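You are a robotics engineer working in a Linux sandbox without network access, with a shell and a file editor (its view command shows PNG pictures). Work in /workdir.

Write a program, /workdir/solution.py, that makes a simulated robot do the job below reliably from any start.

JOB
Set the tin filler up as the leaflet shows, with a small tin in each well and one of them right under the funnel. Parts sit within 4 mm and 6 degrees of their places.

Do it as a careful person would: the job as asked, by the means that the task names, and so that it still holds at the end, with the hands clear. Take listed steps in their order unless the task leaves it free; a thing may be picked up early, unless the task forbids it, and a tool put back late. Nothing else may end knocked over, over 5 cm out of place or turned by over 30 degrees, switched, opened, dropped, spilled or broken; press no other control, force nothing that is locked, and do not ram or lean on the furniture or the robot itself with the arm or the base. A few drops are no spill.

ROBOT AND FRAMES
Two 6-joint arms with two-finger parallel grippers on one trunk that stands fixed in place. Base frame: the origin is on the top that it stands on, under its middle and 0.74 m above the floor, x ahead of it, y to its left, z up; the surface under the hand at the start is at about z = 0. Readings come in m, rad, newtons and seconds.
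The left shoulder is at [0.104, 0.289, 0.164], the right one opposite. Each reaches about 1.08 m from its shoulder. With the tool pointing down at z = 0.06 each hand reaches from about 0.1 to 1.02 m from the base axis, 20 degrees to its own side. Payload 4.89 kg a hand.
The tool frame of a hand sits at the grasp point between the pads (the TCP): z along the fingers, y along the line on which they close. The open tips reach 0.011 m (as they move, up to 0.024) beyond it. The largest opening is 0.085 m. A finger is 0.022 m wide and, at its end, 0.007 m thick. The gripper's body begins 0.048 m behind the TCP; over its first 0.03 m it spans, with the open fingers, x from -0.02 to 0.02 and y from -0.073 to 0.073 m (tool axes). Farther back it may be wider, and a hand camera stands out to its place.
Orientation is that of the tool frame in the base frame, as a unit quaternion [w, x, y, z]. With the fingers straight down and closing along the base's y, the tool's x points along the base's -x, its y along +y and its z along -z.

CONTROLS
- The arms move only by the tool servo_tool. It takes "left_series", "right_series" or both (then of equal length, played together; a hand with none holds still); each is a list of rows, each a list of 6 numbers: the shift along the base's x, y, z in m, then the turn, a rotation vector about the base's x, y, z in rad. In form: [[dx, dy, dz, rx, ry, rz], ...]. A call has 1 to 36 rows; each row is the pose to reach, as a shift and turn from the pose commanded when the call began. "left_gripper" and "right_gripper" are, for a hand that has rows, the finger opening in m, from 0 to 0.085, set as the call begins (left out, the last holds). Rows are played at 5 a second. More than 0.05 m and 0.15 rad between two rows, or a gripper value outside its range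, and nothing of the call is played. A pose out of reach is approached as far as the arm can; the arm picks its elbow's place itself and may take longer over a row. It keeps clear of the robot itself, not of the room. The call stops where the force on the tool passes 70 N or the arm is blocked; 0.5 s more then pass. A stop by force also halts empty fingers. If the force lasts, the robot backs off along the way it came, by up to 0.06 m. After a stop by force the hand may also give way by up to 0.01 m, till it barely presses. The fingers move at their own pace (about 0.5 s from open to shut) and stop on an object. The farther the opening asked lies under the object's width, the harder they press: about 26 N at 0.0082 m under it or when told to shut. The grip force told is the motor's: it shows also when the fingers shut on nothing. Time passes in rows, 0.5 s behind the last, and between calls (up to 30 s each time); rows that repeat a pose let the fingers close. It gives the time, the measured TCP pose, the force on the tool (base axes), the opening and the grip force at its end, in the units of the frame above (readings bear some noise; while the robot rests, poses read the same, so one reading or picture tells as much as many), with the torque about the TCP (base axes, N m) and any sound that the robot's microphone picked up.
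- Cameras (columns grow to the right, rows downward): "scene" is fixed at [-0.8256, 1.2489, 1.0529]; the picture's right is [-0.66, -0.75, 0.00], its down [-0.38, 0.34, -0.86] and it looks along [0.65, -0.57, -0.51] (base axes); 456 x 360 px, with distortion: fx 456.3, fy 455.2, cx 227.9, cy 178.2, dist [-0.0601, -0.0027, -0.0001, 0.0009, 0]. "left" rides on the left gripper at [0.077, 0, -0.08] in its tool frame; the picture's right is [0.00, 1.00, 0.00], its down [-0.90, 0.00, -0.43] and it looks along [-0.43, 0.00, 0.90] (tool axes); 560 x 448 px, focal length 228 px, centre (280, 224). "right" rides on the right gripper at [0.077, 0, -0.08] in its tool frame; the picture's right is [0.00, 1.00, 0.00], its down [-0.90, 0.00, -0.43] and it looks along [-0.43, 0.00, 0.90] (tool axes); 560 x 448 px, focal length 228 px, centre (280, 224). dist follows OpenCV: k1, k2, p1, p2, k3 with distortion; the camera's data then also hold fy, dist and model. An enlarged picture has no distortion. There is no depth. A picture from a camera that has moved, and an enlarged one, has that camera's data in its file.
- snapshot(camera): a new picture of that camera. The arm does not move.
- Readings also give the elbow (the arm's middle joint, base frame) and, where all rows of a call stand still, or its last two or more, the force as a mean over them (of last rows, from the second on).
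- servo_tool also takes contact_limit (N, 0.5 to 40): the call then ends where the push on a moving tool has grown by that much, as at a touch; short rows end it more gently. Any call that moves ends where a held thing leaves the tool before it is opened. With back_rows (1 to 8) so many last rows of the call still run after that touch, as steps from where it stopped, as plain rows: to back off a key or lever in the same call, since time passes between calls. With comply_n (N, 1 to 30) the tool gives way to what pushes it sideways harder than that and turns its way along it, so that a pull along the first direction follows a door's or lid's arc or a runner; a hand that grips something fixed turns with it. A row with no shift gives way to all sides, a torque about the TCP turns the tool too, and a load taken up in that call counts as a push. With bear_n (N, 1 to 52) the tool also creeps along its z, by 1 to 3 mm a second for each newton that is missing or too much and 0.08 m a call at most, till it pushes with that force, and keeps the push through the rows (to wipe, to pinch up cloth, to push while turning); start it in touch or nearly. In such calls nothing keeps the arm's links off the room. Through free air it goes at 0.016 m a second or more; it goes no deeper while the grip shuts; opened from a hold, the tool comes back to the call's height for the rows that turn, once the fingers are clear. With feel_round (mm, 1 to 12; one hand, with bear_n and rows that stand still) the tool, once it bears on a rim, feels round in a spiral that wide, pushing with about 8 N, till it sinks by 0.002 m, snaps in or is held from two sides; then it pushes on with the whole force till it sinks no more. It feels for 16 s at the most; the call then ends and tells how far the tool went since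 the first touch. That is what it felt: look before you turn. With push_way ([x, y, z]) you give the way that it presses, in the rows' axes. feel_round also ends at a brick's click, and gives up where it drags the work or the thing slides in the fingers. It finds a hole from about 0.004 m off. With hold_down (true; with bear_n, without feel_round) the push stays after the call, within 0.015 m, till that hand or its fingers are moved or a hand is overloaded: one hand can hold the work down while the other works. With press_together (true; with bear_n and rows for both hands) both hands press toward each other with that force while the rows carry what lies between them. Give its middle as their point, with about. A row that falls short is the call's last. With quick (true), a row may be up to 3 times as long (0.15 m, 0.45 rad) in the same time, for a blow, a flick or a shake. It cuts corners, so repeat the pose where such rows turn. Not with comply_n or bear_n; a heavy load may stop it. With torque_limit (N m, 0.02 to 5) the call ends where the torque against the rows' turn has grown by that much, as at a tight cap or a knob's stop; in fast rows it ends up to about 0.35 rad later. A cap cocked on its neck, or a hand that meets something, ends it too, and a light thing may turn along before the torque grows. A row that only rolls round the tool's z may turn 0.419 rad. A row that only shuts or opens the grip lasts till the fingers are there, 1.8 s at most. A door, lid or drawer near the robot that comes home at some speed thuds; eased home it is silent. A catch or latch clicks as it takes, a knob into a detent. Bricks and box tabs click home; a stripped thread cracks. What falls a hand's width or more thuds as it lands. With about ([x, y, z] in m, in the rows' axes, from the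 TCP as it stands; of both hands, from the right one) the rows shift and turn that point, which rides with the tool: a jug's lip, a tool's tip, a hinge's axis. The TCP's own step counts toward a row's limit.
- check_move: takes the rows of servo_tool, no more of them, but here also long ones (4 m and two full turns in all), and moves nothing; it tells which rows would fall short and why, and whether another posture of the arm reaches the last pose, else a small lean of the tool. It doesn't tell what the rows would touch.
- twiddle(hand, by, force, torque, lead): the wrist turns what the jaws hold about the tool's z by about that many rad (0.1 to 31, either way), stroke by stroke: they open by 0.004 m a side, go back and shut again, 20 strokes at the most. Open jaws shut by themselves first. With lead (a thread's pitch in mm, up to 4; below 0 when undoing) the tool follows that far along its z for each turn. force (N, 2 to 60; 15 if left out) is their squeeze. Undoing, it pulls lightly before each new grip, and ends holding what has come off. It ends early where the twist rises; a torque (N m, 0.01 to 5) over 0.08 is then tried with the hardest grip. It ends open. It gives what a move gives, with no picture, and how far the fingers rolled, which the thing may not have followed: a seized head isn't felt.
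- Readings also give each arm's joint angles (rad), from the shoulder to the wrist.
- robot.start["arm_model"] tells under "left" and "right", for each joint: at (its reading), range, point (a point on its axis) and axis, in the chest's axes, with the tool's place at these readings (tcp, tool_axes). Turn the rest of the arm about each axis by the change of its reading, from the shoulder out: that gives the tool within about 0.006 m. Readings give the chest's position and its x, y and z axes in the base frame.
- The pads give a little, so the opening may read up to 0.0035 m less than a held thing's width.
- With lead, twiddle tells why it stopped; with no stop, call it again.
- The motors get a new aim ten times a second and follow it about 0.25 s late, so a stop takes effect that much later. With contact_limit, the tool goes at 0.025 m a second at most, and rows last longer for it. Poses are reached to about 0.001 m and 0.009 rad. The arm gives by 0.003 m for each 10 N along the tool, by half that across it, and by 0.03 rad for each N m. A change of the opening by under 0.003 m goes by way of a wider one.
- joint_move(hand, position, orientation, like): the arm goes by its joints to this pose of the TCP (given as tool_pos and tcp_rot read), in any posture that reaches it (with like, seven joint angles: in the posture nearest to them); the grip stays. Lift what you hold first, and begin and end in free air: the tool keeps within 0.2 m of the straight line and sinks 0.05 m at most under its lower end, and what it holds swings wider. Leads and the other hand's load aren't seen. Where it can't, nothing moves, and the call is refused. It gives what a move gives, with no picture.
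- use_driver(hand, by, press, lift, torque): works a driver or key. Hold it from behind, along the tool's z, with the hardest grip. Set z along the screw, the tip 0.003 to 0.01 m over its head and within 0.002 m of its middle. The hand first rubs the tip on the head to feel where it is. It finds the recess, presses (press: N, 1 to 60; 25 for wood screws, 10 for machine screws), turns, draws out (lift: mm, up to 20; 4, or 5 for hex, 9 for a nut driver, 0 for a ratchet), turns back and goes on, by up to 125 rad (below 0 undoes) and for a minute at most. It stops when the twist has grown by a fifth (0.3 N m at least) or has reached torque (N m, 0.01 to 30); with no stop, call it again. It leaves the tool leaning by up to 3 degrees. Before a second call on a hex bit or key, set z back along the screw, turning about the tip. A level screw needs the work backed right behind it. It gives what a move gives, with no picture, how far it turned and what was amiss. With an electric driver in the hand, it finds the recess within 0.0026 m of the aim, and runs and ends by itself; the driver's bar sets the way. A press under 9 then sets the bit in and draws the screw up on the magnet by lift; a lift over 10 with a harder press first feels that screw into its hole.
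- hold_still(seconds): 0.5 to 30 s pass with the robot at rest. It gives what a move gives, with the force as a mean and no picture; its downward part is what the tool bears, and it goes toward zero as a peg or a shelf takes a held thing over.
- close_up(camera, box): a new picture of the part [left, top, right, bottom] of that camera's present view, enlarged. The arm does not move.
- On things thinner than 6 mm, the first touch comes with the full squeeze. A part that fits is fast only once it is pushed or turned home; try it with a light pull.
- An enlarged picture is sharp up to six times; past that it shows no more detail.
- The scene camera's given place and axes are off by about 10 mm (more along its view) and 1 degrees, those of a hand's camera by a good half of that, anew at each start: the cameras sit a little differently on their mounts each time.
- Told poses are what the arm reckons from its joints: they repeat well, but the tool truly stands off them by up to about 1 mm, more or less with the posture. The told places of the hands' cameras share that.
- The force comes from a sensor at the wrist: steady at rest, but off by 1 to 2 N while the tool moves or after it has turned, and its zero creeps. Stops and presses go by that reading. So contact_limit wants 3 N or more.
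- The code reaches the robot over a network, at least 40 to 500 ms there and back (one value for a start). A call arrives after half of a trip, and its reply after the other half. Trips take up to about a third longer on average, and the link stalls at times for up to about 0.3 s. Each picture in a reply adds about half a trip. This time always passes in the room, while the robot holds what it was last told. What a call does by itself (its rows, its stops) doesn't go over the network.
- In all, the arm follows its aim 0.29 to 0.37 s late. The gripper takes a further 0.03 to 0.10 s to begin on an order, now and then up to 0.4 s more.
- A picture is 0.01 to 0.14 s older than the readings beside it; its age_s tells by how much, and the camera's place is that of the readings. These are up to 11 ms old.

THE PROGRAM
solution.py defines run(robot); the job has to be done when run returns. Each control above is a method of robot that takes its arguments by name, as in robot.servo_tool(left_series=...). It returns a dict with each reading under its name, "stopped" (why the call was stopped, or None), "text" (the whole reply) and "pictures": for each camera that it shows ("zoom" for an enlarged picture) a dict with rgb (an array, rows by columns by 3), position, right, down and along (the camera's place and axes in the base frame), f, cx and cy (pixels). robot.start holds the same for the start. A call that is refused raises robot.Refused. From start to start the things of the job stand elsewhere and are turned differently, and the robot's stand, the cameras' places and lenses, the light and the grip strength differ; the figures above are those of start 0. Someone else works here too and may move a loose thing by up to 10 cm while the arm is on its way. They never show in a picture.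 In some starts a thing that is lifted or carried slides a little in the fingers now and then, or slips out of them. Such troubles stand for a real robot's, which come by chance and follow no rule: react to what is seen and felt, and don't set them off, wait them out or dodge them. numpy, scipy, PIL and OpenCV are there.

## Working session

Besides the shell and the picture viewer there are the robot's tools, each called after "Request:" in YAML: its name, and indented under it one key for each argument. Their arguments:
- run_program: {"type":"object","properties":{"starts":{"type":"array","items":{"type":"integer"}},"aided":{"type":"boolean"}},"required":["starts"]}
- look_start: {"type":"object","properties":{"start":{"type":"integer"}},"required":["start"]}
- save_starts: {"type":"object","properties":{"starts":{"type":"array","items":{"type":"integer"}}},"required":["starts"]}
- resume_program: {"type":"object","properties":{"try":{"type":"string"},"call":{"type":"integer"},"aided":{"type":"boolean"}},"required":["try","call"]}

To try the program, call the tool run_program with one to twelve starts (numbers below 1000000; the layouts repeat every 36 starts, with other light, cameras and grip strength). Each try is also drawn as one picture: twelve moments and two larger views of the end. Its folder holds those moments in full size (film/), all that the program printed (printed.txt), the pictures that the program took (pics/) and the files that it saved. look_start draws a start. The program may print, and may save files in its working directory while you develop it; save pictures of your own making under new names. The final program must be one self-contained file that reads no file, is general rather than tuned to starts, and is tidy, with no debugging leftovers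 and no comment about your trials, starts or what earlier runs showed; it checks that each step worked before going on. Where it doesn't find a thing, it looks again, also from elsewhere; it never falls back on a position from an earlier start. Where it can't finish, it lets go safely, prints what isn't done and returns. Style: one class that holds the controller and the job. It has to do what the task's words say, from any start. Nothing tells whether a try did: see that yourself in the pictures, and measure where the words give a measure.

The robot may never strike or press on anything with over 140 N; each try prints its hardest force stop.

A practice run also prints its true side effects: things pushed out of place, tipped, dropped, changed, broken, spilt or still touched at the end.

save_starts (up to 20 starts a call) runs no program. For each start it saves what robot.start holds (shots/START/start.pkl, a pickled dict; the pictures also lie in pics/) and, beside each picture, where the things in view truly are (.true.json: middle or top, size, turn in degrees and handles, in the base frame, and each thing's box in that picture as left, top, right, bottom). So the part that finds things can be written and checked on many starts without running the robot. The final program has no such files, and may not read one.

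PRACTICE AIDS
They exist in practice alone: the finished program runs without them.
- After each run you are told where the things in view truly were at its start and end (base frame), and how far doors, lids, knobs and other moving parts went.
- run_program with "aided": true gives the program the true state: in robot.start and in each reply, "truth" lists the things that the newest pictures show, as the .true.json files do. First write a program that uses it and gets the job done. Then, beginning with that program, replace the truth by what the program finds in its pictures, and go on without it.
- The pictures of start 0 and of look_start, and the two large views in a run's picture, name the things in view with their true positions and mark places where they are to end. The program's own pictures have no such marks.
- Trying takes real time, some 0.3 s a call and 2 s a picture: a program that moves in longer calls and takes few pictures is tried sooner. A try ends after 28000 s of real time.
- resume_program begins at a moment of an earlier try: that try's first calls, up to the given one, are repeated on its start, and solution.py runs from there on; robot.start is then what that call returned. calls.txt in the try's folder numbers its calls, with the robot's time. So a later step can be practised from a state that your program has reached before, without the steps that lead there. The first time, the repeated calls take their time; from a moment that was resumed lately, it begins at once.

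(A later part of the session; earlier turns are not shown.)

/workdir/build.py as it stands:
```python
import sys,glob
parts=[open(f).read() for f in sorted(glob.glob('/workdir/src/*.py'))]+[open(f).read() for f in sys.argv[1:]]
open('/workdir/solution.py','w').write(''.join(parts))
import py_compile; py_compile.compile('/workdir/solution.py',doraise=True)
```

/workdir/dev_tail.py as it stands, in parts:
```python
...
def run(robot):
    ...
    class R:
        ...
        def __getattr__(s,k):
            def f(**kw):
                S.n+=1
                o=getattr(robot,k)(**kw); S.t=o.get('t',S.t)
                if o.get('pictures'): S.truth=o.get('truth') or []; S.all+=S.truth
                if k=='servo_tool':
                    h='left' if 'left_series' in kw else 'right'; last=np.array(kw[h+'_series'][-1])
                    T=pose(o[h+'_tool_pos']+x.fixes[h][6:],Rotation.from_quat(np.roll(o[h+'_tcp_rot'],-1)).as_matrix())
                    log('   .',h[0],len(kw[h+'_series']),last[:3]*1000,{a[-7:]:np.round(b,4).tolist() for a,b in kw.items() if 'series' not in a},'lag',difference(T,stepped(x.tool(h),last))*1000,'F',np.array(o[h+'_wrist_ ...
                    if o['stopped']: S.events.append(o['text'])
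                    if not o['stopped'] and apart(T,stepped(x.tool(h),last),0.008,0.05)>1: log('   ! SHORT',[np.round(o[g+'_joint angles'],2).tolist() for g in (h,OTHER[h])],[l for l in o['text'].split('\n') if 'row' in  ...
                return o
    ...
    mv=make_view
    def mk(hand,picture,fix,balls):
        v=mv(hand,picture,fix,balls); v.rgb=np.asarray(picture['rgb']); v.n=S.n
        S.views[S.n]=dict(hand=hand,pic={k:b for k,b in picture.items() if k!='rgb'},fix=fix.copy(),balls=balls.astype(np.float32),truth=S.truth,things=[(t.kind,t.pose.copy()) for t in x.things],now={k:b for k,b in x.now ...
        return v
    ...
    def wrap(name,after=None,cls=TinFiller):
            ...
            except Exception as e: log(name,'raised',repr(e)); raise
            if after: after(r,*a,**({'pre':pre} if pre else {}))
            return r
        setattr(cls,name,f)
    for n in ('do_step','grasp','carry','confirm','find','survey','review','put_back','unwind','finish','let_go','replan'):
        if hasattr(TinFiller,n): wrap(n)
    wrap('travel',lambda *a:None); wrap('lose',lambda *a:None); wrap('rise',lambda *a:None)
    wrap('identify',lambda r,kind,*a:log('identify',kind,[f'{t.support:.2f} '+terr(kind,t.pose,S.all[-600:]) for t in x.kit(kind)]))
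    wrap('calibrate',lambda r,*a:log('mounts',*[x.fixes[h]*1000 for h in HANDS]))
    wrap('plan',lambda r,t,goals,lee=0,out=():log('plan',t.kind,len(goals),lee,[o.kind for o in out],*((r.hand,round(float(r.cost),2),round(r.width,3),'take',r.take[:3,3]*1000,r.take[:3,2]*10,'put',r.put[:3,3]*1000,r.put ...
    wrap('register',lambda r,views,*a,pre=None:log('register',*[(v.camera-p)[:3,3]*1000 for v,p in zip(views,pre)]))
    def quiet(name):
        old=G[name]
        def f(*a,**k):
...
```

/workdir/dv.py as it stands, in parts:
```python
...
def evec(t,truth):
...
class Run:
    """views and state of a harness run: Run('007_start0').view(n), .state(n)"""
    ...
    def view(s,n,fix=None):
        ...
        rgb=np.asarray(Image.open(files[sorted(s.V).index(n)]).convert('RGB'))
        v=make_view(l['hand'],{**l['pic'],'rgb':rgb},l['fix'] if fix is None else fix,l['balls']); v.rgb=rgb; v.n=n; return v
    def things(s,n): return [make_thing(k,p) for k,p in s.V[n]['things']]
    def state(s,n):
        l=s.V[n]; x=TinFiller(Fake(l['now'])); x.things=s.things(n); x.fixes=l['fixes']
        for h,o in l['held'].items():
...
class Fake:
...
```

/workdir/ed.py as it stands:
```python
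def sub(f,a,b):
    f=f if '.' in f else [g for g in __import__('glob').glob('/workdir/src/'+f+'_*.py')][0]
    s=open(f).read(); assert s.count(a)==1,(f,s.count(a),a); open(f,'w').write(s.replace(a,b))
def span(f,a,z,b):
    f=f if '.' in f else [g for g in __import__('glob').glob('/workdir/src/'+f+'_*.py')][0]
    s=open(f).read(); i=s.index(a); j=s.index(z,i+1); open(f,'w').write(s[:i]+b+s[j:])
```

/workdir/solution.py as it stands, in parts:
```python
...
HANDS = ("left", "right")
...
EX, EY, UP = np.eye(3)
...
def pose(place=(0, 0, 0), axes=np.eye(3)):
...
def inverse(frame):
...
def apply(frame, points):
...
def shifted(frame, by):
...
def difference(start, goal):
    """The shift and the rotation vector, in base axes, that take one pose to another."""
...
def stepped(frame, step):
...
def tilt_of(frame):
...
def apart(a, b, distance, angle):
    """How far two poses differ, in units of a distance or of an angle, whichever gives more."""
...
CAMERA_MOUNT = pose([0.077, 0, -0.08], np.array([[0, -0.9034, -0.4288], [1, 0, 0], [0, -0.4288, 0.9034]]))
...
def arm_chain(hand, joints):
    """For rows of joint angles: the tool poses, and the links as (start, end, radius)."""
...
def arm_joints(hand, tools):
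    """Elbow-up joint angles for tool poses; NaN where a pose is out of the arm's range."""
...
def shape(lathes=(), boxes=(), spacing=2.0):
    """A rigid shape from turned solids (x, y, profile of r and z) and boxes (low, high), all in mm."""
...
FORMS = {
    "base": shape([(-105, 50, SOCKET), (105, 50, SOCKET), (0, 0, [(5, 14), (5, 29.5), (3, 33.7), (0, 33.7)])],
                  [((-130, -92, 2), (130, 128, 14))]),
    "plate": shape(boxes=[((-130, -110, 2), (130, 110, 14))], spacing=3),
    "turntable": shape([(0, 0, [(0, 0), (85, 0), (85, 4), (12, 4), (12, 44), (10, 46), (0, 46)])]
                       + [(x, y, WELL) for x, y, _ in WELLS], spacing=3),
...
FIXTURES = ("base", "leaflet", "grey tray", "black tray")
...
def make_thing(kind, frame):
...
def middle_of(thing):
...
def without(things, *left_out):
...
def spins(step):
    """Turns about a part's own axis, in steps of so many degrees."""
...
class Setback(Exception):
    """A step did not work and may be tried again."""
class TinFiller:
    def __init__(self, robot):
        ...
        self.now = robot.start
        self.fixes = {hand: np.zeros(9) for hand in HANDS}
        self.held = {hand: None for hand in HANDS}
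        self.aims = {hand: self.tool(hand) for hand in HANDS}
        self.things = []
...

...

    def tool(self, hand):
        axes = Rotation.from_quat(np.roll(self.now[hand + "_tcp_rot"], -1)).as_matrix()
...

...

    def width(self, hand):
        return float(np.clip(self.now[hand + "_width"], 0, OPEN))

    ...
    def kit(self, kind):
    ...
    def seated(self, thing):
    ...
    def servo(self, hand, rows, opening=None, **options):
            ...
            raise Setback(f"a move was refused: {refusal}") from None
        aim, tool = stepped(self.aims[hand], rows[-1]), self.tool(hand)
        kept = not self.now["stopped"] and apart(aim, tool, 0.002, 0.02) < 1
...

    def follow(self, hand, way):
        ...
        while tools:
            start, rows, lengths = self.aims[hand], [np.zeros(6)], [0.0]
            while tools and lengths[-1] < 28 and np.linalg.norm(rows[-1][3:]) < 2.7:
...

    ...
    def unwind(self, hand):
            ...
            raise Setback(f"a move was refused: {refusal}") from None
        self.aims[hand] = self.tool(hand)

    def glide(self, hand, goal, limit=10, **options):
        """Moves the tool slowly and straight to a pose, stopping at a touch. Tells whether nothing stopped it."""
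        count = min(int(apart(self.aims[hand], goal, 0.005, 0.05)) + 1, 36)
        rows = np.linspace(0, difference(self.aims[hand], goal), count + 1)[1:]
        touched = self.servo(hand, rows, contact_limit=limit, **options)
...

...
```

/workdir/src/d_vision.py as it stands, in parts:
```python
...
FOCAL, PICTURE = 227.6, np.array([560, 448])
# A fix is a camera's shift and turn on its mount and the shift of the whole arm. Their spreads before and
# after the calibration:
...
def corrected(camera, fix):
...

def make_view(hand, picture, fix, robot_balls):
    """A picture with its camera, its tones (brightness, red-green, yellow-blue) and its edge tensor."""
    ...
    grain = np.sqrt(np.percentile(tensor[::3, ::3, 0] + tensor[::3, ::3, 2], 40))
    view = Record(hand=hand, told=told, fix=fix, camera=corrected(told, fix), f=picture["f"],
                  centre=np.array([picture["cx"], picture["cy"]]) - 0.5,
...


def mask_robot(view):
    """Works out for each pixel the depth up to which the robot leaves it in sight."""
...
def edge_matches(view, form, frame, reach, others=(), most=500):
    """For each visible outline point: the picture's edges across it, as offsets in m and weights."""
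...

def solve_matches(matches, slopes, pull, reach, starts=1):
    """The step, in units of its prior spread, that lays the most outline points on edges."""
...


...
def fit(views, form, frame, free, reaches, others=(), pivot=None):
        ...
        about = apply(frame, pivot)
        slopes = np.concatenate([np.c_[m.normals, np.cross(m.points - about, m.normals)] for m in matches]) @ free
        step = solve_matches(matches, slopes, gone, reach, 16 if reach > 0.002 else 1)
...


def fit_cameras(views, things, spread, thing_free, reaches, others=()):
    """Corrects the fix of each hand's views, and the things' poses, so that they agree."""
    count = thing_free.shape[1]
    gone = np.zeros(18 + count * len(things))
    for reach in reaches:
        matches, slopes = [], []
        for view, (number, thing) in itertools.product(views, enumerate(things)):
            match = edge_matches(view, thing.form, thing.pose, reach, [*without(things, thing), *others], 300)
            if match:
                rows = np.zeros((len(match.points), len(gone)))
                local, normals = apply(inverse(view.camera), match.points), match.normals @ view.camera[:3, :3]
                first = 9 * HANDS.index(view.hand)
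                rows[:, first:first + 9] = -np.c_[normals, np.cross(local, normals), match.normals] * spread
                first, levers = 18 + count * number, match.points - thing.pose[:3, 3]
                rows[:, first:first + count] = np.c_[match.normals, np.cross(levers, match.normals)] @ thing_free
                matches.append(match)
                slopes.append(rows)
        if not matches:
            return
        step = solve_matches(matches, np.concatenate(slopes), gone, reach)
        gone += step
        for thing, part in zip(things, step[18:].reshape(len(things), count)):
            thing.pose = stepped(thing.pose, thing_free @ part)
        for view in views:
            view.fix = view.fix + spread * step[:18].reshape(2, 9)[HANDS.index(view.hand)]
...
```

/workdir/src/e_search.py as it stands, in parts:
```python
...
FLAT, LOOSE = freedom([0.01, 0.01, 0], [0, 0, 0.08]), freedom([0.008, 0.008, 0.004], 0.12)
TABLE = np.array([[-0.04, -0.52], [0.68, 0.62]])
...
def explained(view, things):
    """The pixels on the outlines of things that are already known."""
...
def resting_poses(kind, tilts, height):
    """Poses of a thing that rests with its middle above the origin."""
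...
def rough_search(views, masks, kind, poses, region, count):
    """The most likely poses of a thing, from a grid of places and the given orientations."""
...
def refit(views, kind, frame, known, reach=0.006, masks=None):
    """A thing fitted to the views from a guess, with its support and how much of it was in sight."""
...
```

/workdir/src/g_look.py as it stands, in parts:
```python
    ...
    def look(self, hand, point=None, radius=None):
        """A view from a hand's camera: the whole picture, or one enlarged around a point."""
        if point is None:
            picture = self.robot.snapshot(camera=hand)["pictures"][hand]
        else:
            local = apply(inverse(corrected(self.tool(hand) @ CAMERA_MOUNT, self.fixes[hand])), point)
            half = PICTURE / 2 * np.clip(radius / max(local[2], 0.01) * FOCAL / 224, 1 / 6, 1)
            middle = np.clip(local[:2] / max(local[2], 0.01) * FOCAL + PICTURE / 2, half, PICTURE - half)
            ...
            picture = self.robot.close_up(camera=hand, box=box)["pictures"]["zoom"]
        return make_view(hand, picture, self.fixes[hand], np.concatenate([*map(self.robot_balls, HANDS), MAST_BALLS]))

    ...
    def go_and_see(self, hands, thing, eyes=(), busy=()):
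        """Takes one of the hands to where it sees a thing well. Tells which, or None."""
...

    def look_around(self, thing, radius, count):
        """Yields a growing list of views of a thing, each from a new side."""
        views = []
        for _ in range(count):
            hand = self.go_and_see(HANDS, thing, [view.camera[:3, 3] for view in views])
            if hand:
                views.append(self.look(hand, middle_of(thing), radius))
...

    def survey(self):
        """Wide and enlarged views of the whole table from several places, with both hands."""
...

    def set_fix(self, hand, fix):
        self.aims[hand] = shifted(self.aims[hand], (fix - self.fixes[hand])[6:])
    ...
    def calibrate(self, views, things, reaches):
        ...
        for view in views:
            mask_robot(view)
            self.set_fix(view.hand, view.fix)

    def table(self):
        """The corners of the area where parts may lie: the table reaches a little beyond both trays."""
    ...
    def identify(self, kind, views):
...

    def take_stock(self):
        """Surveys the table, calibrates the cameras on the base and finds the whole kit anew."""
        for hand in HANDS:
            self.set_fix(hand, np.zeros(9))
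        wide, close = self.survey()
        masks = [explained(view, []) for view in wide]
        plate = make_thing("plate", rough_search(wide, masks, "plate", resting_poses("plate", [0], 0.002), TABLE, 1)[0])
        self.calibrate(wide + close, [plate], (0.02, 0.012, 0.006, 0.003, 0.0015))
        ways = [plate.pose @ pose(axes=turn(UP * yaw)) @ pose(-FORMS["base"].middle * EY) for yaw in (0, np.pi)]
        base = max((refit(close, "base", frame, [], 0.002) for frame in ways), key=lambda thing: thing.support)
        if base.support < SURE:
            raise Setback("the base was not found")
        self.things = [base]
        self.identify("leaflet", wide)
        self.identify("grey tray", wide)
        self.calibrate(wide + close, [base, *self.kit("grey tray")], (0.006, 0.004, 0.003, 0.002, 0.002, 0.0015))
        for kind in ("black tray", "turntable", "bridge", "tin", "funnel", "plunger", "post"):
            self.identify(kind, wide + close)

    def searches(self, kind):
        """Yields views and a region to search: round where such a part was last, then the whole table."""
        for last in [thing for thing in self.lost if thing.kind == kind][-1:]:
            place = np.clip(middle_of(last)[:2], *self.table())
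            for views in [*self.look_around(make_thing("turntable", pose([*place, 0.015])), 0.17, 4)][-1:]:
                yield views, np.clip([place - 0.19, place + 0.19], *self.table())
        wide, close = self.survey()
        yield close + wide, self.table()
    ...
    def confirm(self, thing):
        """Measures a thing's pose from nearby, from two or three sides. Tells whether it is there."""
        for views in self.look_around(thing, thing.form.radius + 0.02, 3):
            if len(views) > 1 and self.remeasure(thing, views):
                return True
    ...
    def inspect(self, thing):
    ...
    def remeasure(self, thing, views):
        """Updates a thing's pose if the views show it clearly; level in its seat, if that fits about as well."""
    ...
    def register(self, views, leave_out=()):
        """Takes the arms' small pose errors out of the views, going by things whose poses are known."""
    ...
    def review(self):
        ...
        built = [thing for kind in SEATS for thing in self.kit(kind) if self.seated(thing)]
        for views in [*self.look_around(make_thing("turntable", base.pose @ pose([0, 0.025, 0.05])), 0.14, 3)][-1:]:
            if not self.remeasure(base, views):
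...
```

```bash
cd /workdir && python3 - <<'E'
from ed import *
span('d','# A fix is a camera','def make_view','''# A fix holds a camera's shift and turn on its mount, the shift of the whole arm and the offsets of its joints.
# Its spreads: of the mount alone, of all three, and of what the calibration leaves over at any one posture.
MOUNT_SPREAD = np.r_[0.004, 0.004, 0.01, np.repeat([0.008, 0, 0, 0], 3)]
ARM_SPREAD = MOUNT_SPREAD + np.repeat([0, 0, 0.0005, 0.001, 0.001], 3)
POSTURE_SPREAD = np.repeat([0.0008, 0.001, 0, 0, 0], 3)
NO_FIX = np.zeros(15)


def true_pose(hand, joints, told, fix):
    """Where something that rides on a hand is, given the told joint angles and its told pose."""
    before, after = arm_chain(hand, [joints, joints + fix[9:]])[0]
    return shifted(after @ inverse(before) @ told, fix[6:9])


def true_camera(hand, joints, told, fix):
    return true_pose(hand, joints, told @ stepped(pose(), fix[:6]), fix)


def set_fix(view, fix):
    view.fix, view.camera = fix, true_camera(view.hand, view.joints, view.told, fix)


''')
sub('d','def make_view(hand, picture, fix, robot_balls):','def make_view(hand, joints, picture, fix, robot_balls):')
span('d','    view = Record(hand=hand, told=told','    mask_robot(view)\n    return view','''    slopes = np.transpose([difference(told, true_camera(hand, joints, told, 1e-5 * way)) for way in np.eye(len(fix))])
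    view = Record(hand=hand, joints=joints, told=told, slopes=slopes / 1e-5, tone=tone, tensor=tensor, grain=grain,
                  f=picture["f"], centre=np.array([picture["cx"], picture["cy"]]) - 0.5, robot_balls=robot_balls)
    set_fix(view, fix)
''')
s=open('src/d_vision.py').read()
s=s[:s.index('def fit_cameras')]+'''def fit_cameras(views, things, spread, thing_free, reaches, others=()):
    """Corrects the fix of each hand's views, and the things' poses, so that they agree."""
    ends = np.cumsum([0] + [len(spread)] * 2 + [thing_free.shape[1]] * len(things))
    columns = [slice(first, last) for first, last in zip(ends, ends[1:])]
    gone = np.zeros(ends[-1])
    for reach in reaches:
        matches, slopes = [], []
        for view, (thing, own) in itertools.product(views, zip(things, columns[2:])):
            match = edge_matches(view, thing.form, thing.pose, reach, [*without(things, thing), *others], 300)
            if match:
                rows = np.zeros((len(match.points), len(gone)))
                rows[:, columns[HANDS.index(view.hand)]] = -levers(match, view.camera[:3, 3]) @ view.slopes * spread
                rows[:, own] = levers(match, thing.pose[:3, 3]) @ thing_free
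                matches.append(match)
                slopes.append(rows)
        if not matches:
            return
        step = solve_matches(matches, np.concatenate(slopes), gone, reach)
        gone += step
        for thing, own in zip(things, columns[2:]):
            thing.pose = stepped(thing.pose, thing_free @ step[own])
        for view in views:
            set_fix(view, view.fix + spread * step[columns[HANDS.index(view.hand)]])
'''
open('src/d_vision.py','w').write(s)
sub('d','''np.concatenate([np.c_[m.normals, np.cross(m.points - about, m.normals)] for m in matches]) @ free''','''np.concatenate([levers(match, about) for match in matches]) @ free''')
sub('d','''def solve_matches(''','''def levers(match, about):
    """How far each outline point moves across the outline with a shift, and with a turn about a point."""
    return np.c_[match.normals, np.cross(match.points - about, match.normals)]


def solve_matches(''')
sub('f','''{hand: np.zeros(9) for hand in HANDS}''','''{hand: NO_FIX for hand in HANDS}''')
sub('f','''{hand: self.tool(hand) for hand in HANDS}''','''{hand: self.told_tool(hand) for hand in HANDS}''')
span('f','    def tool(self, hand):','    def width(self','''    def told_joints(self, hand):
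        return np.delete(self.now[hand + "_joint angles"], 2)

    def told_tool(self, hand):
        axes = Rotation.from_quat(np.roll(self.now[hand + "_tcp_rot"], -1)).as_matrix()
        return pose(self.now[hand + "_tool_pos"], axes)

    def tool(self, hand):
        return true_pose(hand, self.told_joints(hand), self.told_tool(hand), self.fixes[hand])

    def aim(self, hand):
        """The pose last commanded, from which the next rows count."""
        return true_pose(hand, self.told_joints(hand), self.aims[hand], self.fixes[hand])

    def joints(self, hand):
        """Joint angles that match the tool's pose, or the told ones in a posture of another sort."""
        exact, told = arm_joints(hand, self.tool(hand))[0], self.told_joints(hand)
        return exact if np.abs(exact - told).max() < 0.2 else told

''')
sub('f','aim, tool = stepped(self.aims[hand], rows[-1]), self.tool(hand)','aim, tool = stepped(self.aims[hand], rows[-1]), self.told_tool(hand)')
sub('f','start, rows, lengths = self.aims[hand], [np','start, rows, lengths = self.aim(hand), [np')
sub('f','''        self.aims[hand] = self.tool(hand)
''','''        self.aims[hand] = self.told_tool(hand)
''')
sub('f','apart(self.aims[hand], goal, 0.005','apart(self.aim(hand), goal, 0.005')
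sub('f','difference(self.aims[hand], goal)','difference(self.aim(hand), goal)')
sub('g','''            local = apply(inverse(corrected(self.tool(hand) @ CAMERA_MOUNT, self.fixes[hand])), point)
''','''            local = apply(inverse(true_camera(hand, joints, self.told_tool(hand) @ CAMERA_MOUNT, fix)), point)
''')
sub('g','''        if point is None:
''','''        joints, fix = self.told_joints(hand), self.fixes[hand]
        if point is None:
''')
sub('g','make_view(hand, picture, self.fixes[hand], np','make_view(hand, joints, picture, fix, np')
span('g','    def look_around','    def survey','''    def look_around(self, thing, radius, count, hands=HANDS):
        """Yields views of a thing, each from a new side."""
        eyes = []
        for _ in range(count):
            hand = self.go_and_see(hands, thing, eyes)
            if hand:
                view = self.look(hand, middle_of(thing), radius)
                eyes.append(view.camera[:3, 3])
                yield view

''')
span('g','    def set_fix','    def table','')
span('g','    def take_stock','    def searches','''    def take_stock(self):
        """Surveys the table, calibrates cameras and arms on the things that lie flat, and finds the whole kit anew."""
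        wide, close = self.survey()
        views = wide + close
        base = locate_base(wide, close)
        if not base:
            raise Setback("the base was not found")
        self.things = [base]
        self.adopt_fixes(views)
        for kind in ("leaflet", "grey tray", "black tray", "turntable"):
            self.identify(kind, wide if kind in FIXTURES else views)
        slanted = [view for hand in HANDS[::-1] for view in self.look_around(base, 0.19, 3, [hand])]
        flat = [thing for thing in self.things if tilt_of(thing.pose) < 0.01]
        fit_cameras(views + slanted, flat, ARM_SPREAD, FLAT, (0.012, 0.008, 0.005, 0.003, 0.002, 0.0015))
        self.adopt_fixes(views)
        for kind in ("bridge", "tin", "funnel", "plunger", "post"):
            self.identify(kind, views)

    def adopt_fixes(self, views):
        for view in views:
            mask_robot(view)
            self.fixes[view.hand] = view.fix

''')
sub('g','''            for views in [*self.look_around(make_thing("turntable", pose([*place, 0.015])), 0.17, 4)][-1:]:
                yield views, np.clip([place - 0.19, place + 0.19], *self.table())
''','''            views = list(self.look_around(make_thing("turntable", pose([*place, 0.015])), 0.17, 4))
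            yield views, np.clip([place - 0.19, place + 0.19], *self.table())
''')
sub('g','''        for views in self.look_around(thing, thing.form.radius + 0.02, 3):
''','''        views = []
        for view in self.look_around(thing, thing.form.radius + 0.02, 3):
            views.append(view)
''')
s=open('src/g_look.py').read()
s=s[:s.index('        for views in [*self.look_around(make_thing("turntable", base.pose')]+'''        views = list(self.look_around(make_thing("turntable", base.pose @ pose([0, 0.025, 0.05])), 0.14, 3))
        if not self.remeasure(base, views):
            self.inspect(base)
        self.register(views, built)
        for thing in sorted(built, key=lambda thing: thing.kind == "post"):
            bears_bridge = thing.kind == "post" and any(map(self.seated, self.kit("bridge")))
            if not bears_bridge and not (self.remeasure(thing, views) and self.seated(thing)):
                self.inspect(thing)
'''
open('src/g_look.py','w').write(s)
open('src/e_search.py','a').write('''

def locate_base(wide, close):
    """Finds the base, or None, in views of cameras whose mounts are not known yet; corrects the views by it."""
    masks = [explained(view, []) for view in wide]
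    for guess in rough_search(wide, masks, "plate", resting_poses("plate", [0], 0.002), TABLE, 10):
        plate = make_thing("plate", guess)
        for view in wide + close:
            set_fix(view, NO_FIX)
        fit_cameras(wide + close, [plate], MOUNT_SPREAD, FLAT, (0.045, 0.03, 0.02, 0.012, 0.006, 0.003, 0.0015))
        ways = plate.pose @ spins(180) @ pose(-FORMS["base"].middle * EY)
        base = max((refit(close, "base", frame, [], 0.002) for frame in ways), key=lambda thing: thing.support)
        if base.support > 0.32:
            return base
    return None
''')
# dev tools
s=open('dev_tail.py').read()
s=s.replace("pose(o[h+'_tool_pos']+x.fixes[h][6:],","pose(o[h+'_tool_pos'],").replace('stepped(x.tool(h),last)','stepped(x.told_tool(h),last)')
s=s.replace('def mk(hand,picture,fix,balls):','def mk(hand,joints,picture,fix,balls):').replace('mv(hand,picture,fix,balls)','mv(hand,joints,picture,fix,balls)').replace("wrap('calibrate',","wrap('adopt_fixes',")
open('dev_tail.py','w').write(s)
s=open('dv.py').read()
s=s.replace("v=make_view(l['hand'],{**l['pic'],'rgb':rgb},l['fix'] if fix is None else fix,l['balls'])","v=make_view(l['hand'],np.delete(l['now'][l['hand']+'_joint angles'],2),{**l['pic'],'rgb':rgb},np.r_[l['fix'] if fix is None else fix,np.zeros(6)][:15],l['balls'])").replace("x.fixes=l['fixes']","x.fixes={h:np.r_[f,np.zeros(6)][:15] for h,f in l['fixes'].items()}")
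open('dv.py','w').write(s)
E
python3 build.py dev_tail.py; python3 -m pyflakes solution.py 2>&1 | head; grep -n 'corrected\|set_fix\|calibrate' solution.py | cut -c1-120
cat > t28.py <<'E'
# take_stock on saved surveys
from dv import *
np.set_printoptions(precision=1)
for name in sys.argv[1:]:
    R=Run(name); ns=sorted(R.V); n1=next(n for n in ns if R.V[n]['things']); V=[R.view(n,NO_FIX) for n in ns if n<n1]
    x=TinFiller(Fake(R.V[ns[0]]['now'])); x.survey=lambda:([v for v in V if v.f<240],[v for v in V if v.f>=240]); x.look_around=lambda *a:[]
    truth=[t for n in ns if n<n1 for t in R.V[n]['truth']]; t0=time.time(); x.take_stock()
    print(name,round(time.time()-t0),len(x.things),*['%s %.2f/%.1f'%(t.kind[:4],t.support,np.linalg.norm(evec(t,truth)[:2])) for t in x.things],flush=True)
E
export OMP_NUM_THREADS=1; timeout 500 python3 t28.py 019_start69 015_start11 016_start20
```

```text
python3.13: No module named pyflakes
427:def set_fix(view, fix):
443:    set_fix(view, fix)
613:            set_fix(view, view.fix + spread * step[columns[HANDS.index(view.hand)]])
815:            set_fix(view, NO_FIX)
1244:        """Surveys the table, calibrates cameras and arms on the things that lie flat, and finds the whole kit anew
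019_start69 63 13 base 0.45/0.9 leaf 0.37/23.7 grey 0.25/1.5 blac 0.21/0.8 turn 0.29/0.9 brid 0.36/1.1 tin 0.42/1.5 tin 0.34/0.6 tin 0.34/0.7 funn 0.36/1.4 plun 0.25/2.1 post 0.32/1.2 post 0.27/1.6
015_start11 58 13 base 0.46/0.7 leaf 0.44/26.2 grey 0.21/0.4 blac 0.25/0.4 turn 0.34/0.2 brid 0.27/0.7 tin 0.36/0.8 tin 0.27/1.0 tin 0.26/1.2 funn 0.30/0.5 plun 0.23/1.1 post 0.28/0.7 post 0.27/0.9
016_start20 55 13 base 0.50/0.3 leaf 0.54/25.0 grey 0.22/0.2 blac 0.23/0.8 turn 0.35/0.4 brid 0.31/0.7 tin 0.36/1.0 tin 0.28/1.1 tin 0.23/0.1 funn 0.36/0.3 plun 0.30/0.5 post 0.27/0.2 post 0.25/0.5
```

```bash
cd /workdir && python3 - <<'E'
from ed import *
sub('g','wide if kind in FIXTURES else views','wide if kind == "leaflet" else views')
E
python3 build.py dev_tail.py; python3 -c "import solution"
```

```text
(no output)
```

Request:
run_program:
  starts: [69,38,83,88]
  aided: true

```text
start 69: the program ran to its end; ended at 788 s after 327 calls; force stops 0; side effects: none; picture: runs/020_start69/film.png
truly, at the start (base frame, m): filler base middle [0.357, 0.081, 0.018], turned -87.0 degrees; turntable middle [0.399, -0.215, 0.028], turned -60.0 degrees; small tin middle [0.185, -0.038, 0.01], turned -172.0 degrees; small tin middle [0.258, -0.227, 0.015], turned -85.0 degrees; small tin middle [0.264, -0.299, 0.015], turned -85.0 degrees; filler post middle [0.263, 0.374, 0.056], turned -93.0 degrees; filler post middle [0.259, 0.314, 0.056], turned -93.0 degrees; funnel bridge middle [0.187, 0.405, 0.012], turned -86.0 degrees; dropping funnel middle [0.46, 0.328, 0.06], turned -93.0 degrees; plunger middle [0.334, 0.481, 0.034], turned 44.0 degrees; filler leaflet middle [0.631, -0.137, 0.133], turned -91.0 degrees; pink sock middle [0.615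, 0.308, 0.016], its own corners (two of the hem, then the upper outer ends) [[0.684, 0.298, 0.01], [0.577, 0.288, 0.049], [0.658, 0.307, 0.002], [0.659, 0.252, 0.009]], the middle of its top edge [0.611, 0.352, 0.001], 40% lying open; black parts tray middle [0.349, -0.219, 0.006], turned -85.0 degrees; grey parts tray middle [0.373, 0.383, 0.045], turned -93.0 degrees; pink sock middle [0.547, 0.601, 0.011], its own corners (two of the hem, then the upper outer ends) [[0.469, 0.563, 0.003], [0.573, 0.598, 0.019], [0.566, 0.584, 0.002], [0.55, 0.603, 0.001]], the middle of its top edge [0.549, 0.682, 0.005], 45% lying open; cream muslin middle [0.33, 0.604, 0.017], its own corners [[0.439, 0.57, 0.001], [0.339, 0.588, 0.001], [0.252, 0.687, 0.002], [0.359, 0.556, 0.051]], 24% lying open
truly, at the end (base frame, m): filler base middle [0.357, 0.081, 0.018], turned -87.0 degrees; turntable middle [0.339, 0.08, 0.037], turned 33.0 degrees; small tin middle [0.316, 0.035, 0.028], turned -154.0 degrees; small tin middle [0.389, 0.082, 0.028], turned -53.0 degrees; small tin middle [0.312, 0.122, 0.028], turned -52.0 degrees; filler post middle [0.394, -0.022, 0.065], turned -175.0 degrees; filler post middle [0.384, 0.187, 0.065], turned -114.0 degrees; funnel bridge middle [0.389, 0.082, 0.104], turned 93.0 degrees; dropping funnel middle [0.389, 0.082, 0.105], turned -136.0 degrees; plunger middle [0.389, 0.082, 0.132], turned 65.0 degrees
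The tin filler is set up.
calls 327 pics 144 t 788 cpu 230

start 38: the program ran to its end; ended at 1202 s after 460 calls; force stops 0; side effects: none; picture: runs/020_start38/film.png
truly, at the start (base frame, m): filler base middle [0.366, 0.045, 0.018], turned -90.0 degrees; turntable middle [0.415, -0.245, 0.028], turned -65.0 degrees; small tin middle [0.175, -0.105, 0.01], turned 28.0 degrees; small tin middle [0.097, -0.199, 0.01], turned -123.0 degrees; small tin middle [0.248, -0.305, 0.015], turned -14.0 degrees; filler post middle [0.249, 0.327, 0.056], turned -85.0 degrees; filler post middle [0.255, 0.267, 0.056], turned -85.0 degrees; funnel bridge middle [0.179, 0.259, 0.012], turned 89.0 degrees; dropping funnel middle [0.452, 0.311, 0.06], turned -85.0 degrees; plunger middle [0.321, 0.258, 0.034], turned -126.0 degrees; pink sock middle [0.615, 0.258, 0.016], its own corners (two of the hem, then the upper outer ends) [[0.684, 0.248, 0.01], [0.577, 0.238, 0.049], [0.658, 0.257, 0.002], [0.659, 0.202, 0.009]], the middle of its top edge [0.611, 0.302, 0.001], 40% lying open; filler leaflet middle [0.645, -0.154, 0.133], turned -89.0 degrees; pink sock middle [0.547, 0.551, 0.011], its own corners (two of the hem, then the upper outer ends) [[0.469, 0.513, 0.003], [0.573, 0.548, 0.019], [0.566, 0.534, 0.002], [0.55, 0.553, 0.001]], the middle of its top edge [0.549, 0.632, 0.005], 45% lying open; black parts tray middle [0.365, -0.245, 0.006], turned -90.0 degrees; grey parts tray middle [0.357, 0.352, 0.045], turned -85.0 degrees
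truly, at the end (base frame, m): filler base middle [0.366, 0.045, 0.018], turned -90.0 degrees; turntable middle [0.349, 0.044, 0.037], turned 30.0 degrees; small tin middle [0.324, 0.002, 0.028], turned 43.0 degrees; small tin middle [0.398, 0.044, 0.028], turned -78.0 degrees; small tin middle [0.324, 0.087, 0.028], turned 38.0 degrees; filler post middle [0.399, -0.06, 0.065], turned -143.0 degrees; filler post middle [0.399, 0.15, 0.065], turned -103.0 degrees; funnel bridge middle [0.399, 0.044, 0.104], turned 90.0 degrees; dropping funnel middle [0.399, 0.045, 0.105], turned -122.0 degrees; plunger middle [0.324, 0.26, 0.034], turned -126.0 degrees
Setback: a tin has been moved
Setback: the fingers met something beside a plunger
Setback: the fingers met something beside a plunger
Setback: the fingers met something beside a plunger
Setback: the fingers met something beside a plunger
Setback: the fingers met something beside a plunger
Setback: the fingers met something beside a plunger
Setback: the fingers met something beside a plunger
Setback: the fingers met something beside a plunger
Not in place: plunger
calls 460 pics 194 t 1202 cpu 400

start 83: the program ran to its end; ended at 918 s after 353 calls; force stops 0; side effects: none; picture: runs/020_start83/film.png
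truly, at the start (base frame, m): filler base middle [0.336, 0.085, 0.018], turned -85.0 degrees; turntable middle [0.415, -0.195, 0.028], turned -65.0 degrees; small tin middle [0.139, -0.14, 0.01], turned -45.0 degrees; filler post middle [0.247, 0.38, 0.056], turned -89.0 degrees; filler post middle [0.248, 0.32, 0.056], turned -89.0 degrees; funnel bridge middle [0.251, 0.461, 0.021], turned -9.0 degrees; dropping funnel middle [0.401, 0.254, 0.03], turned 175.0 degrees; plunger middle [0.309, 0.314, 0.034], turned -137.0 degrees; filler leaflet middle [0.64, -0.105, 0.133], turned -90.0 degrees; pink sock middle [0.615, 0.308, 0.016], its own corners (two of the hem, then the upper outer ends) [[0.684, 0.298, 0.01], [0.577, 0.288, 0.049], [0.658, 0.307, 0.002], [0.659, 0.252, 0.009]], the middle of its top edge [0.611, 0.352, 0.001], 40% lying open; pink sock middle [0.547, 0.601, 0.011], its own corners (two of the hem, then the upper outer ends) [[0.469, 0.563, 0.003], [0.573, 0.598, 0.019], [0.566, 0.584, 0.002], [0.55, 0.603, 0.001]], the middle of its top edge [0.549, 0.682, 0.005], 45% lying open; grey parts tray middle [0.357, 0.397, 0.045], turned -89.0 degrees; black parts tray middle [0.365, -0.195, 0.006], turned -90.0 degrees; cream muslin middle [0.33, 0.604, 0.017], its own corners [[0.439, 0.57, 0.001], [0.339, 0.588, 0.001], [0.252, 0.687, 0.002], [0.359, 0.556, 0.051]], 24% lying open
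truly, at the end (base frame, m): filler base middle [0.336, 0.085, 0.018], turned -85.0 degrees; turntable middle [0.319, 0.084, 0.037], turned -85.0 degrees; small tin middle [0.368, 0.088, 0.028], turned -11.0 degrees; small tin middle [0.298, 0.039, 0.028], turned -70.0 degrees; small tin middle [0.291, 0.124, 0.028], turned -56.0 degrees; filler post middle [0.377, -0.017, 0.065], turned -179.0 degrees; filler post middle [0.36, 0.192, 0.065], turned -105.0 degrees; funnel bridge middle [0.368, 0.088, 0.104], turned -85.0 degrees; dropping funnel middle [0.368, 0.088, 0.105], turned -148.0 degrees; plunger middle [0.369, 0.087, 0.132], turned -21.0 degrees
The tin filler is set up.
calls 353 pics 155 t 918 cpu 246

start 88: the program ran to its end; ended at 1164 s after 472 calls; force stops 0; side effects: none; picture: runs/020_start88/film.png
truly, at the start (base frame, m): filler base middle [0.407, 0.008, 0.018], turned -92.0 degrees; turntable middle [0.424, -0.275, 0.028], turned -164.0 degrees; small tin middle [0.12, -0.236, 0.01], turned -75.0 degrees; filler post middle [0.268, 0.227, 0.056], turned -90.0 degrees; funnel bridge middle [0.377, 0.373, 0.023], turned 0.0 degrees; dropping funnel middle [0.391, 0.171, 0.034], turned -35.0 degrees; plunger middle [0.164, 0.278, 0.029], turned -120.0 degrees; filler leaflet middle [0.64, -0.205, 0.133], turned -90.0 degrees; pink sock middle [0.615, 0.208, 0.016], its own corners (two of the hem, then the upper outer ends) [[0.684, 0.198, 0.01], [0.577, 0.188, 0.049], [0.658, 0.207, 0.002], [0.659, 0.152, 0.009]], the middle of its top edge [0.611, 0.252, 0.001], 40% lying open; grey parts tray middle [0.377, 0.303, 0.045], turned -90.0 degrees; pink sock middle [0.547, 0.501, 0.011], its own corners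 (two of the hem, then the upper outer ends) [[0.469, 0.463, 0.003], [0.573, 0.498, 0.019], [0.566, 0.484, 0.002], [0.55, 0.503, 0.001]], the middle of its top edge [0.549, 0.582, 0.005], 45% lying open; black parts tray middle [0.365, -0.295, 0.006], turned -90.0 degrees
truly, at the end (base frame, m): filler base middle [0.407, 0.008, 0.018], turned -92.0 degrees; turntable middle [0.389, 0.009, 0.037], turned -92.0 degrees; small tin middle [0.362, -0.033, 0.028], turned 81.0 degrees; small tin middle [0.485, -0.3, 0.015], turned -159.0 degrees; small tin middle [0.439, 0.007, 0.028], turned 161.0 degrees; filler post middle [0.267, 0.287, 0.056], turned -90.0 degrees; filler post middle [0.268, 0.227, 0.056], turned -90.0 degrees; funnel bridge middle [0.377, 0.373, 0.023], turned 0.0 degrees; dropping funnel middle [0.391, 0.171, 0.034], turned -35.0 degrees; plunger middle [0.164, 0.278, 0.029], turned -120.0 degrees
Setback: a tin has been moved
Setback: the right hand is caught on something
Setback: a tin slipped out of the fingers
Setback: a tin slipped out of the fingers
Setback: a tin slipped out of the fingers
Setback: a tin slipped out of the fingers
Setback: a tin does not line up with its place
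Setback: a tin slipped out of the fingers
Not in place: tin, post, bridge, funnel, plunger
calls 472 pics 195 t 1164 cpu 328
```

```bash
cd /workdir; ls; wc -l src/*; cat tr.sh; ls runs | tail -8
```

```text
__pycache__
build.py
dev1.py
dev_survey.py
dev_tail.py
dv.py
ed.py
fake.py
fx27.pkl
geo1.py
geo2.py
geo3.py
geo4.py
lib0.py
ls_truth.py
mont.py
ov.py
p1.txt
p2.txt
pfit.py
pfit2.py
pics
probe_tail.py
runs
shots
solution.py
src
src_bak_009
src_bak_019
start0
t1.py
t10.py
t11.py
t12.py
t13.py
t14.py
t2.py
t20.py
t21.py
t22.py
t23.py
t24.py
t25.py
t26.py
t27.py
t28.py
t3.py
t4.py
t5.py
t6.py
t7.py
t8.py
t9.py
tail_t.py
tr.sh
v
  217 src/a_arm.py
   81 src/b_shape.py
  106 src/c_parts.py
  209 src/d_vision.py
  208 src/e_search.py
  309 src/f_control.py
  210 src/g_look.py
  325 src/h_job.py
 1665 total
#!/bin/bash
# tr.sh RUN from to [width] : trace lines by call number ; tr.sh RUN : the setbacks
f=$(ls -d /workdir/runs/$1)/trace.txt
if [ -z "$2" ]; then grep -E 'raised|Trace|Error' $f | awk '{k=$1; if(k!=p) print; p=k}' | cut -c1-140; else
awk -F'[][ ]' -v a=$2 -v b=$3 '$2>=a && $2<=b' $f | grep -v -E '   ~|register' | sed -e 's/stopped in row \([0-9]*\) ([a-z]* hand): /STOP\1 /; s/the force on the tool changed by as much as was asked.*/touch/; s/; the commanded.*//; s/ c[0-9]*\]/]/; s/  */ /g; s/\[ /[/g; s/.t_limit.: /L/; s/.gripper.: /G/' | cut -c1-${4:-200}; fi
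019_start43
019_start69
019_start70
019_start71
020_start38
020_start69
020_start83
020_start88
```

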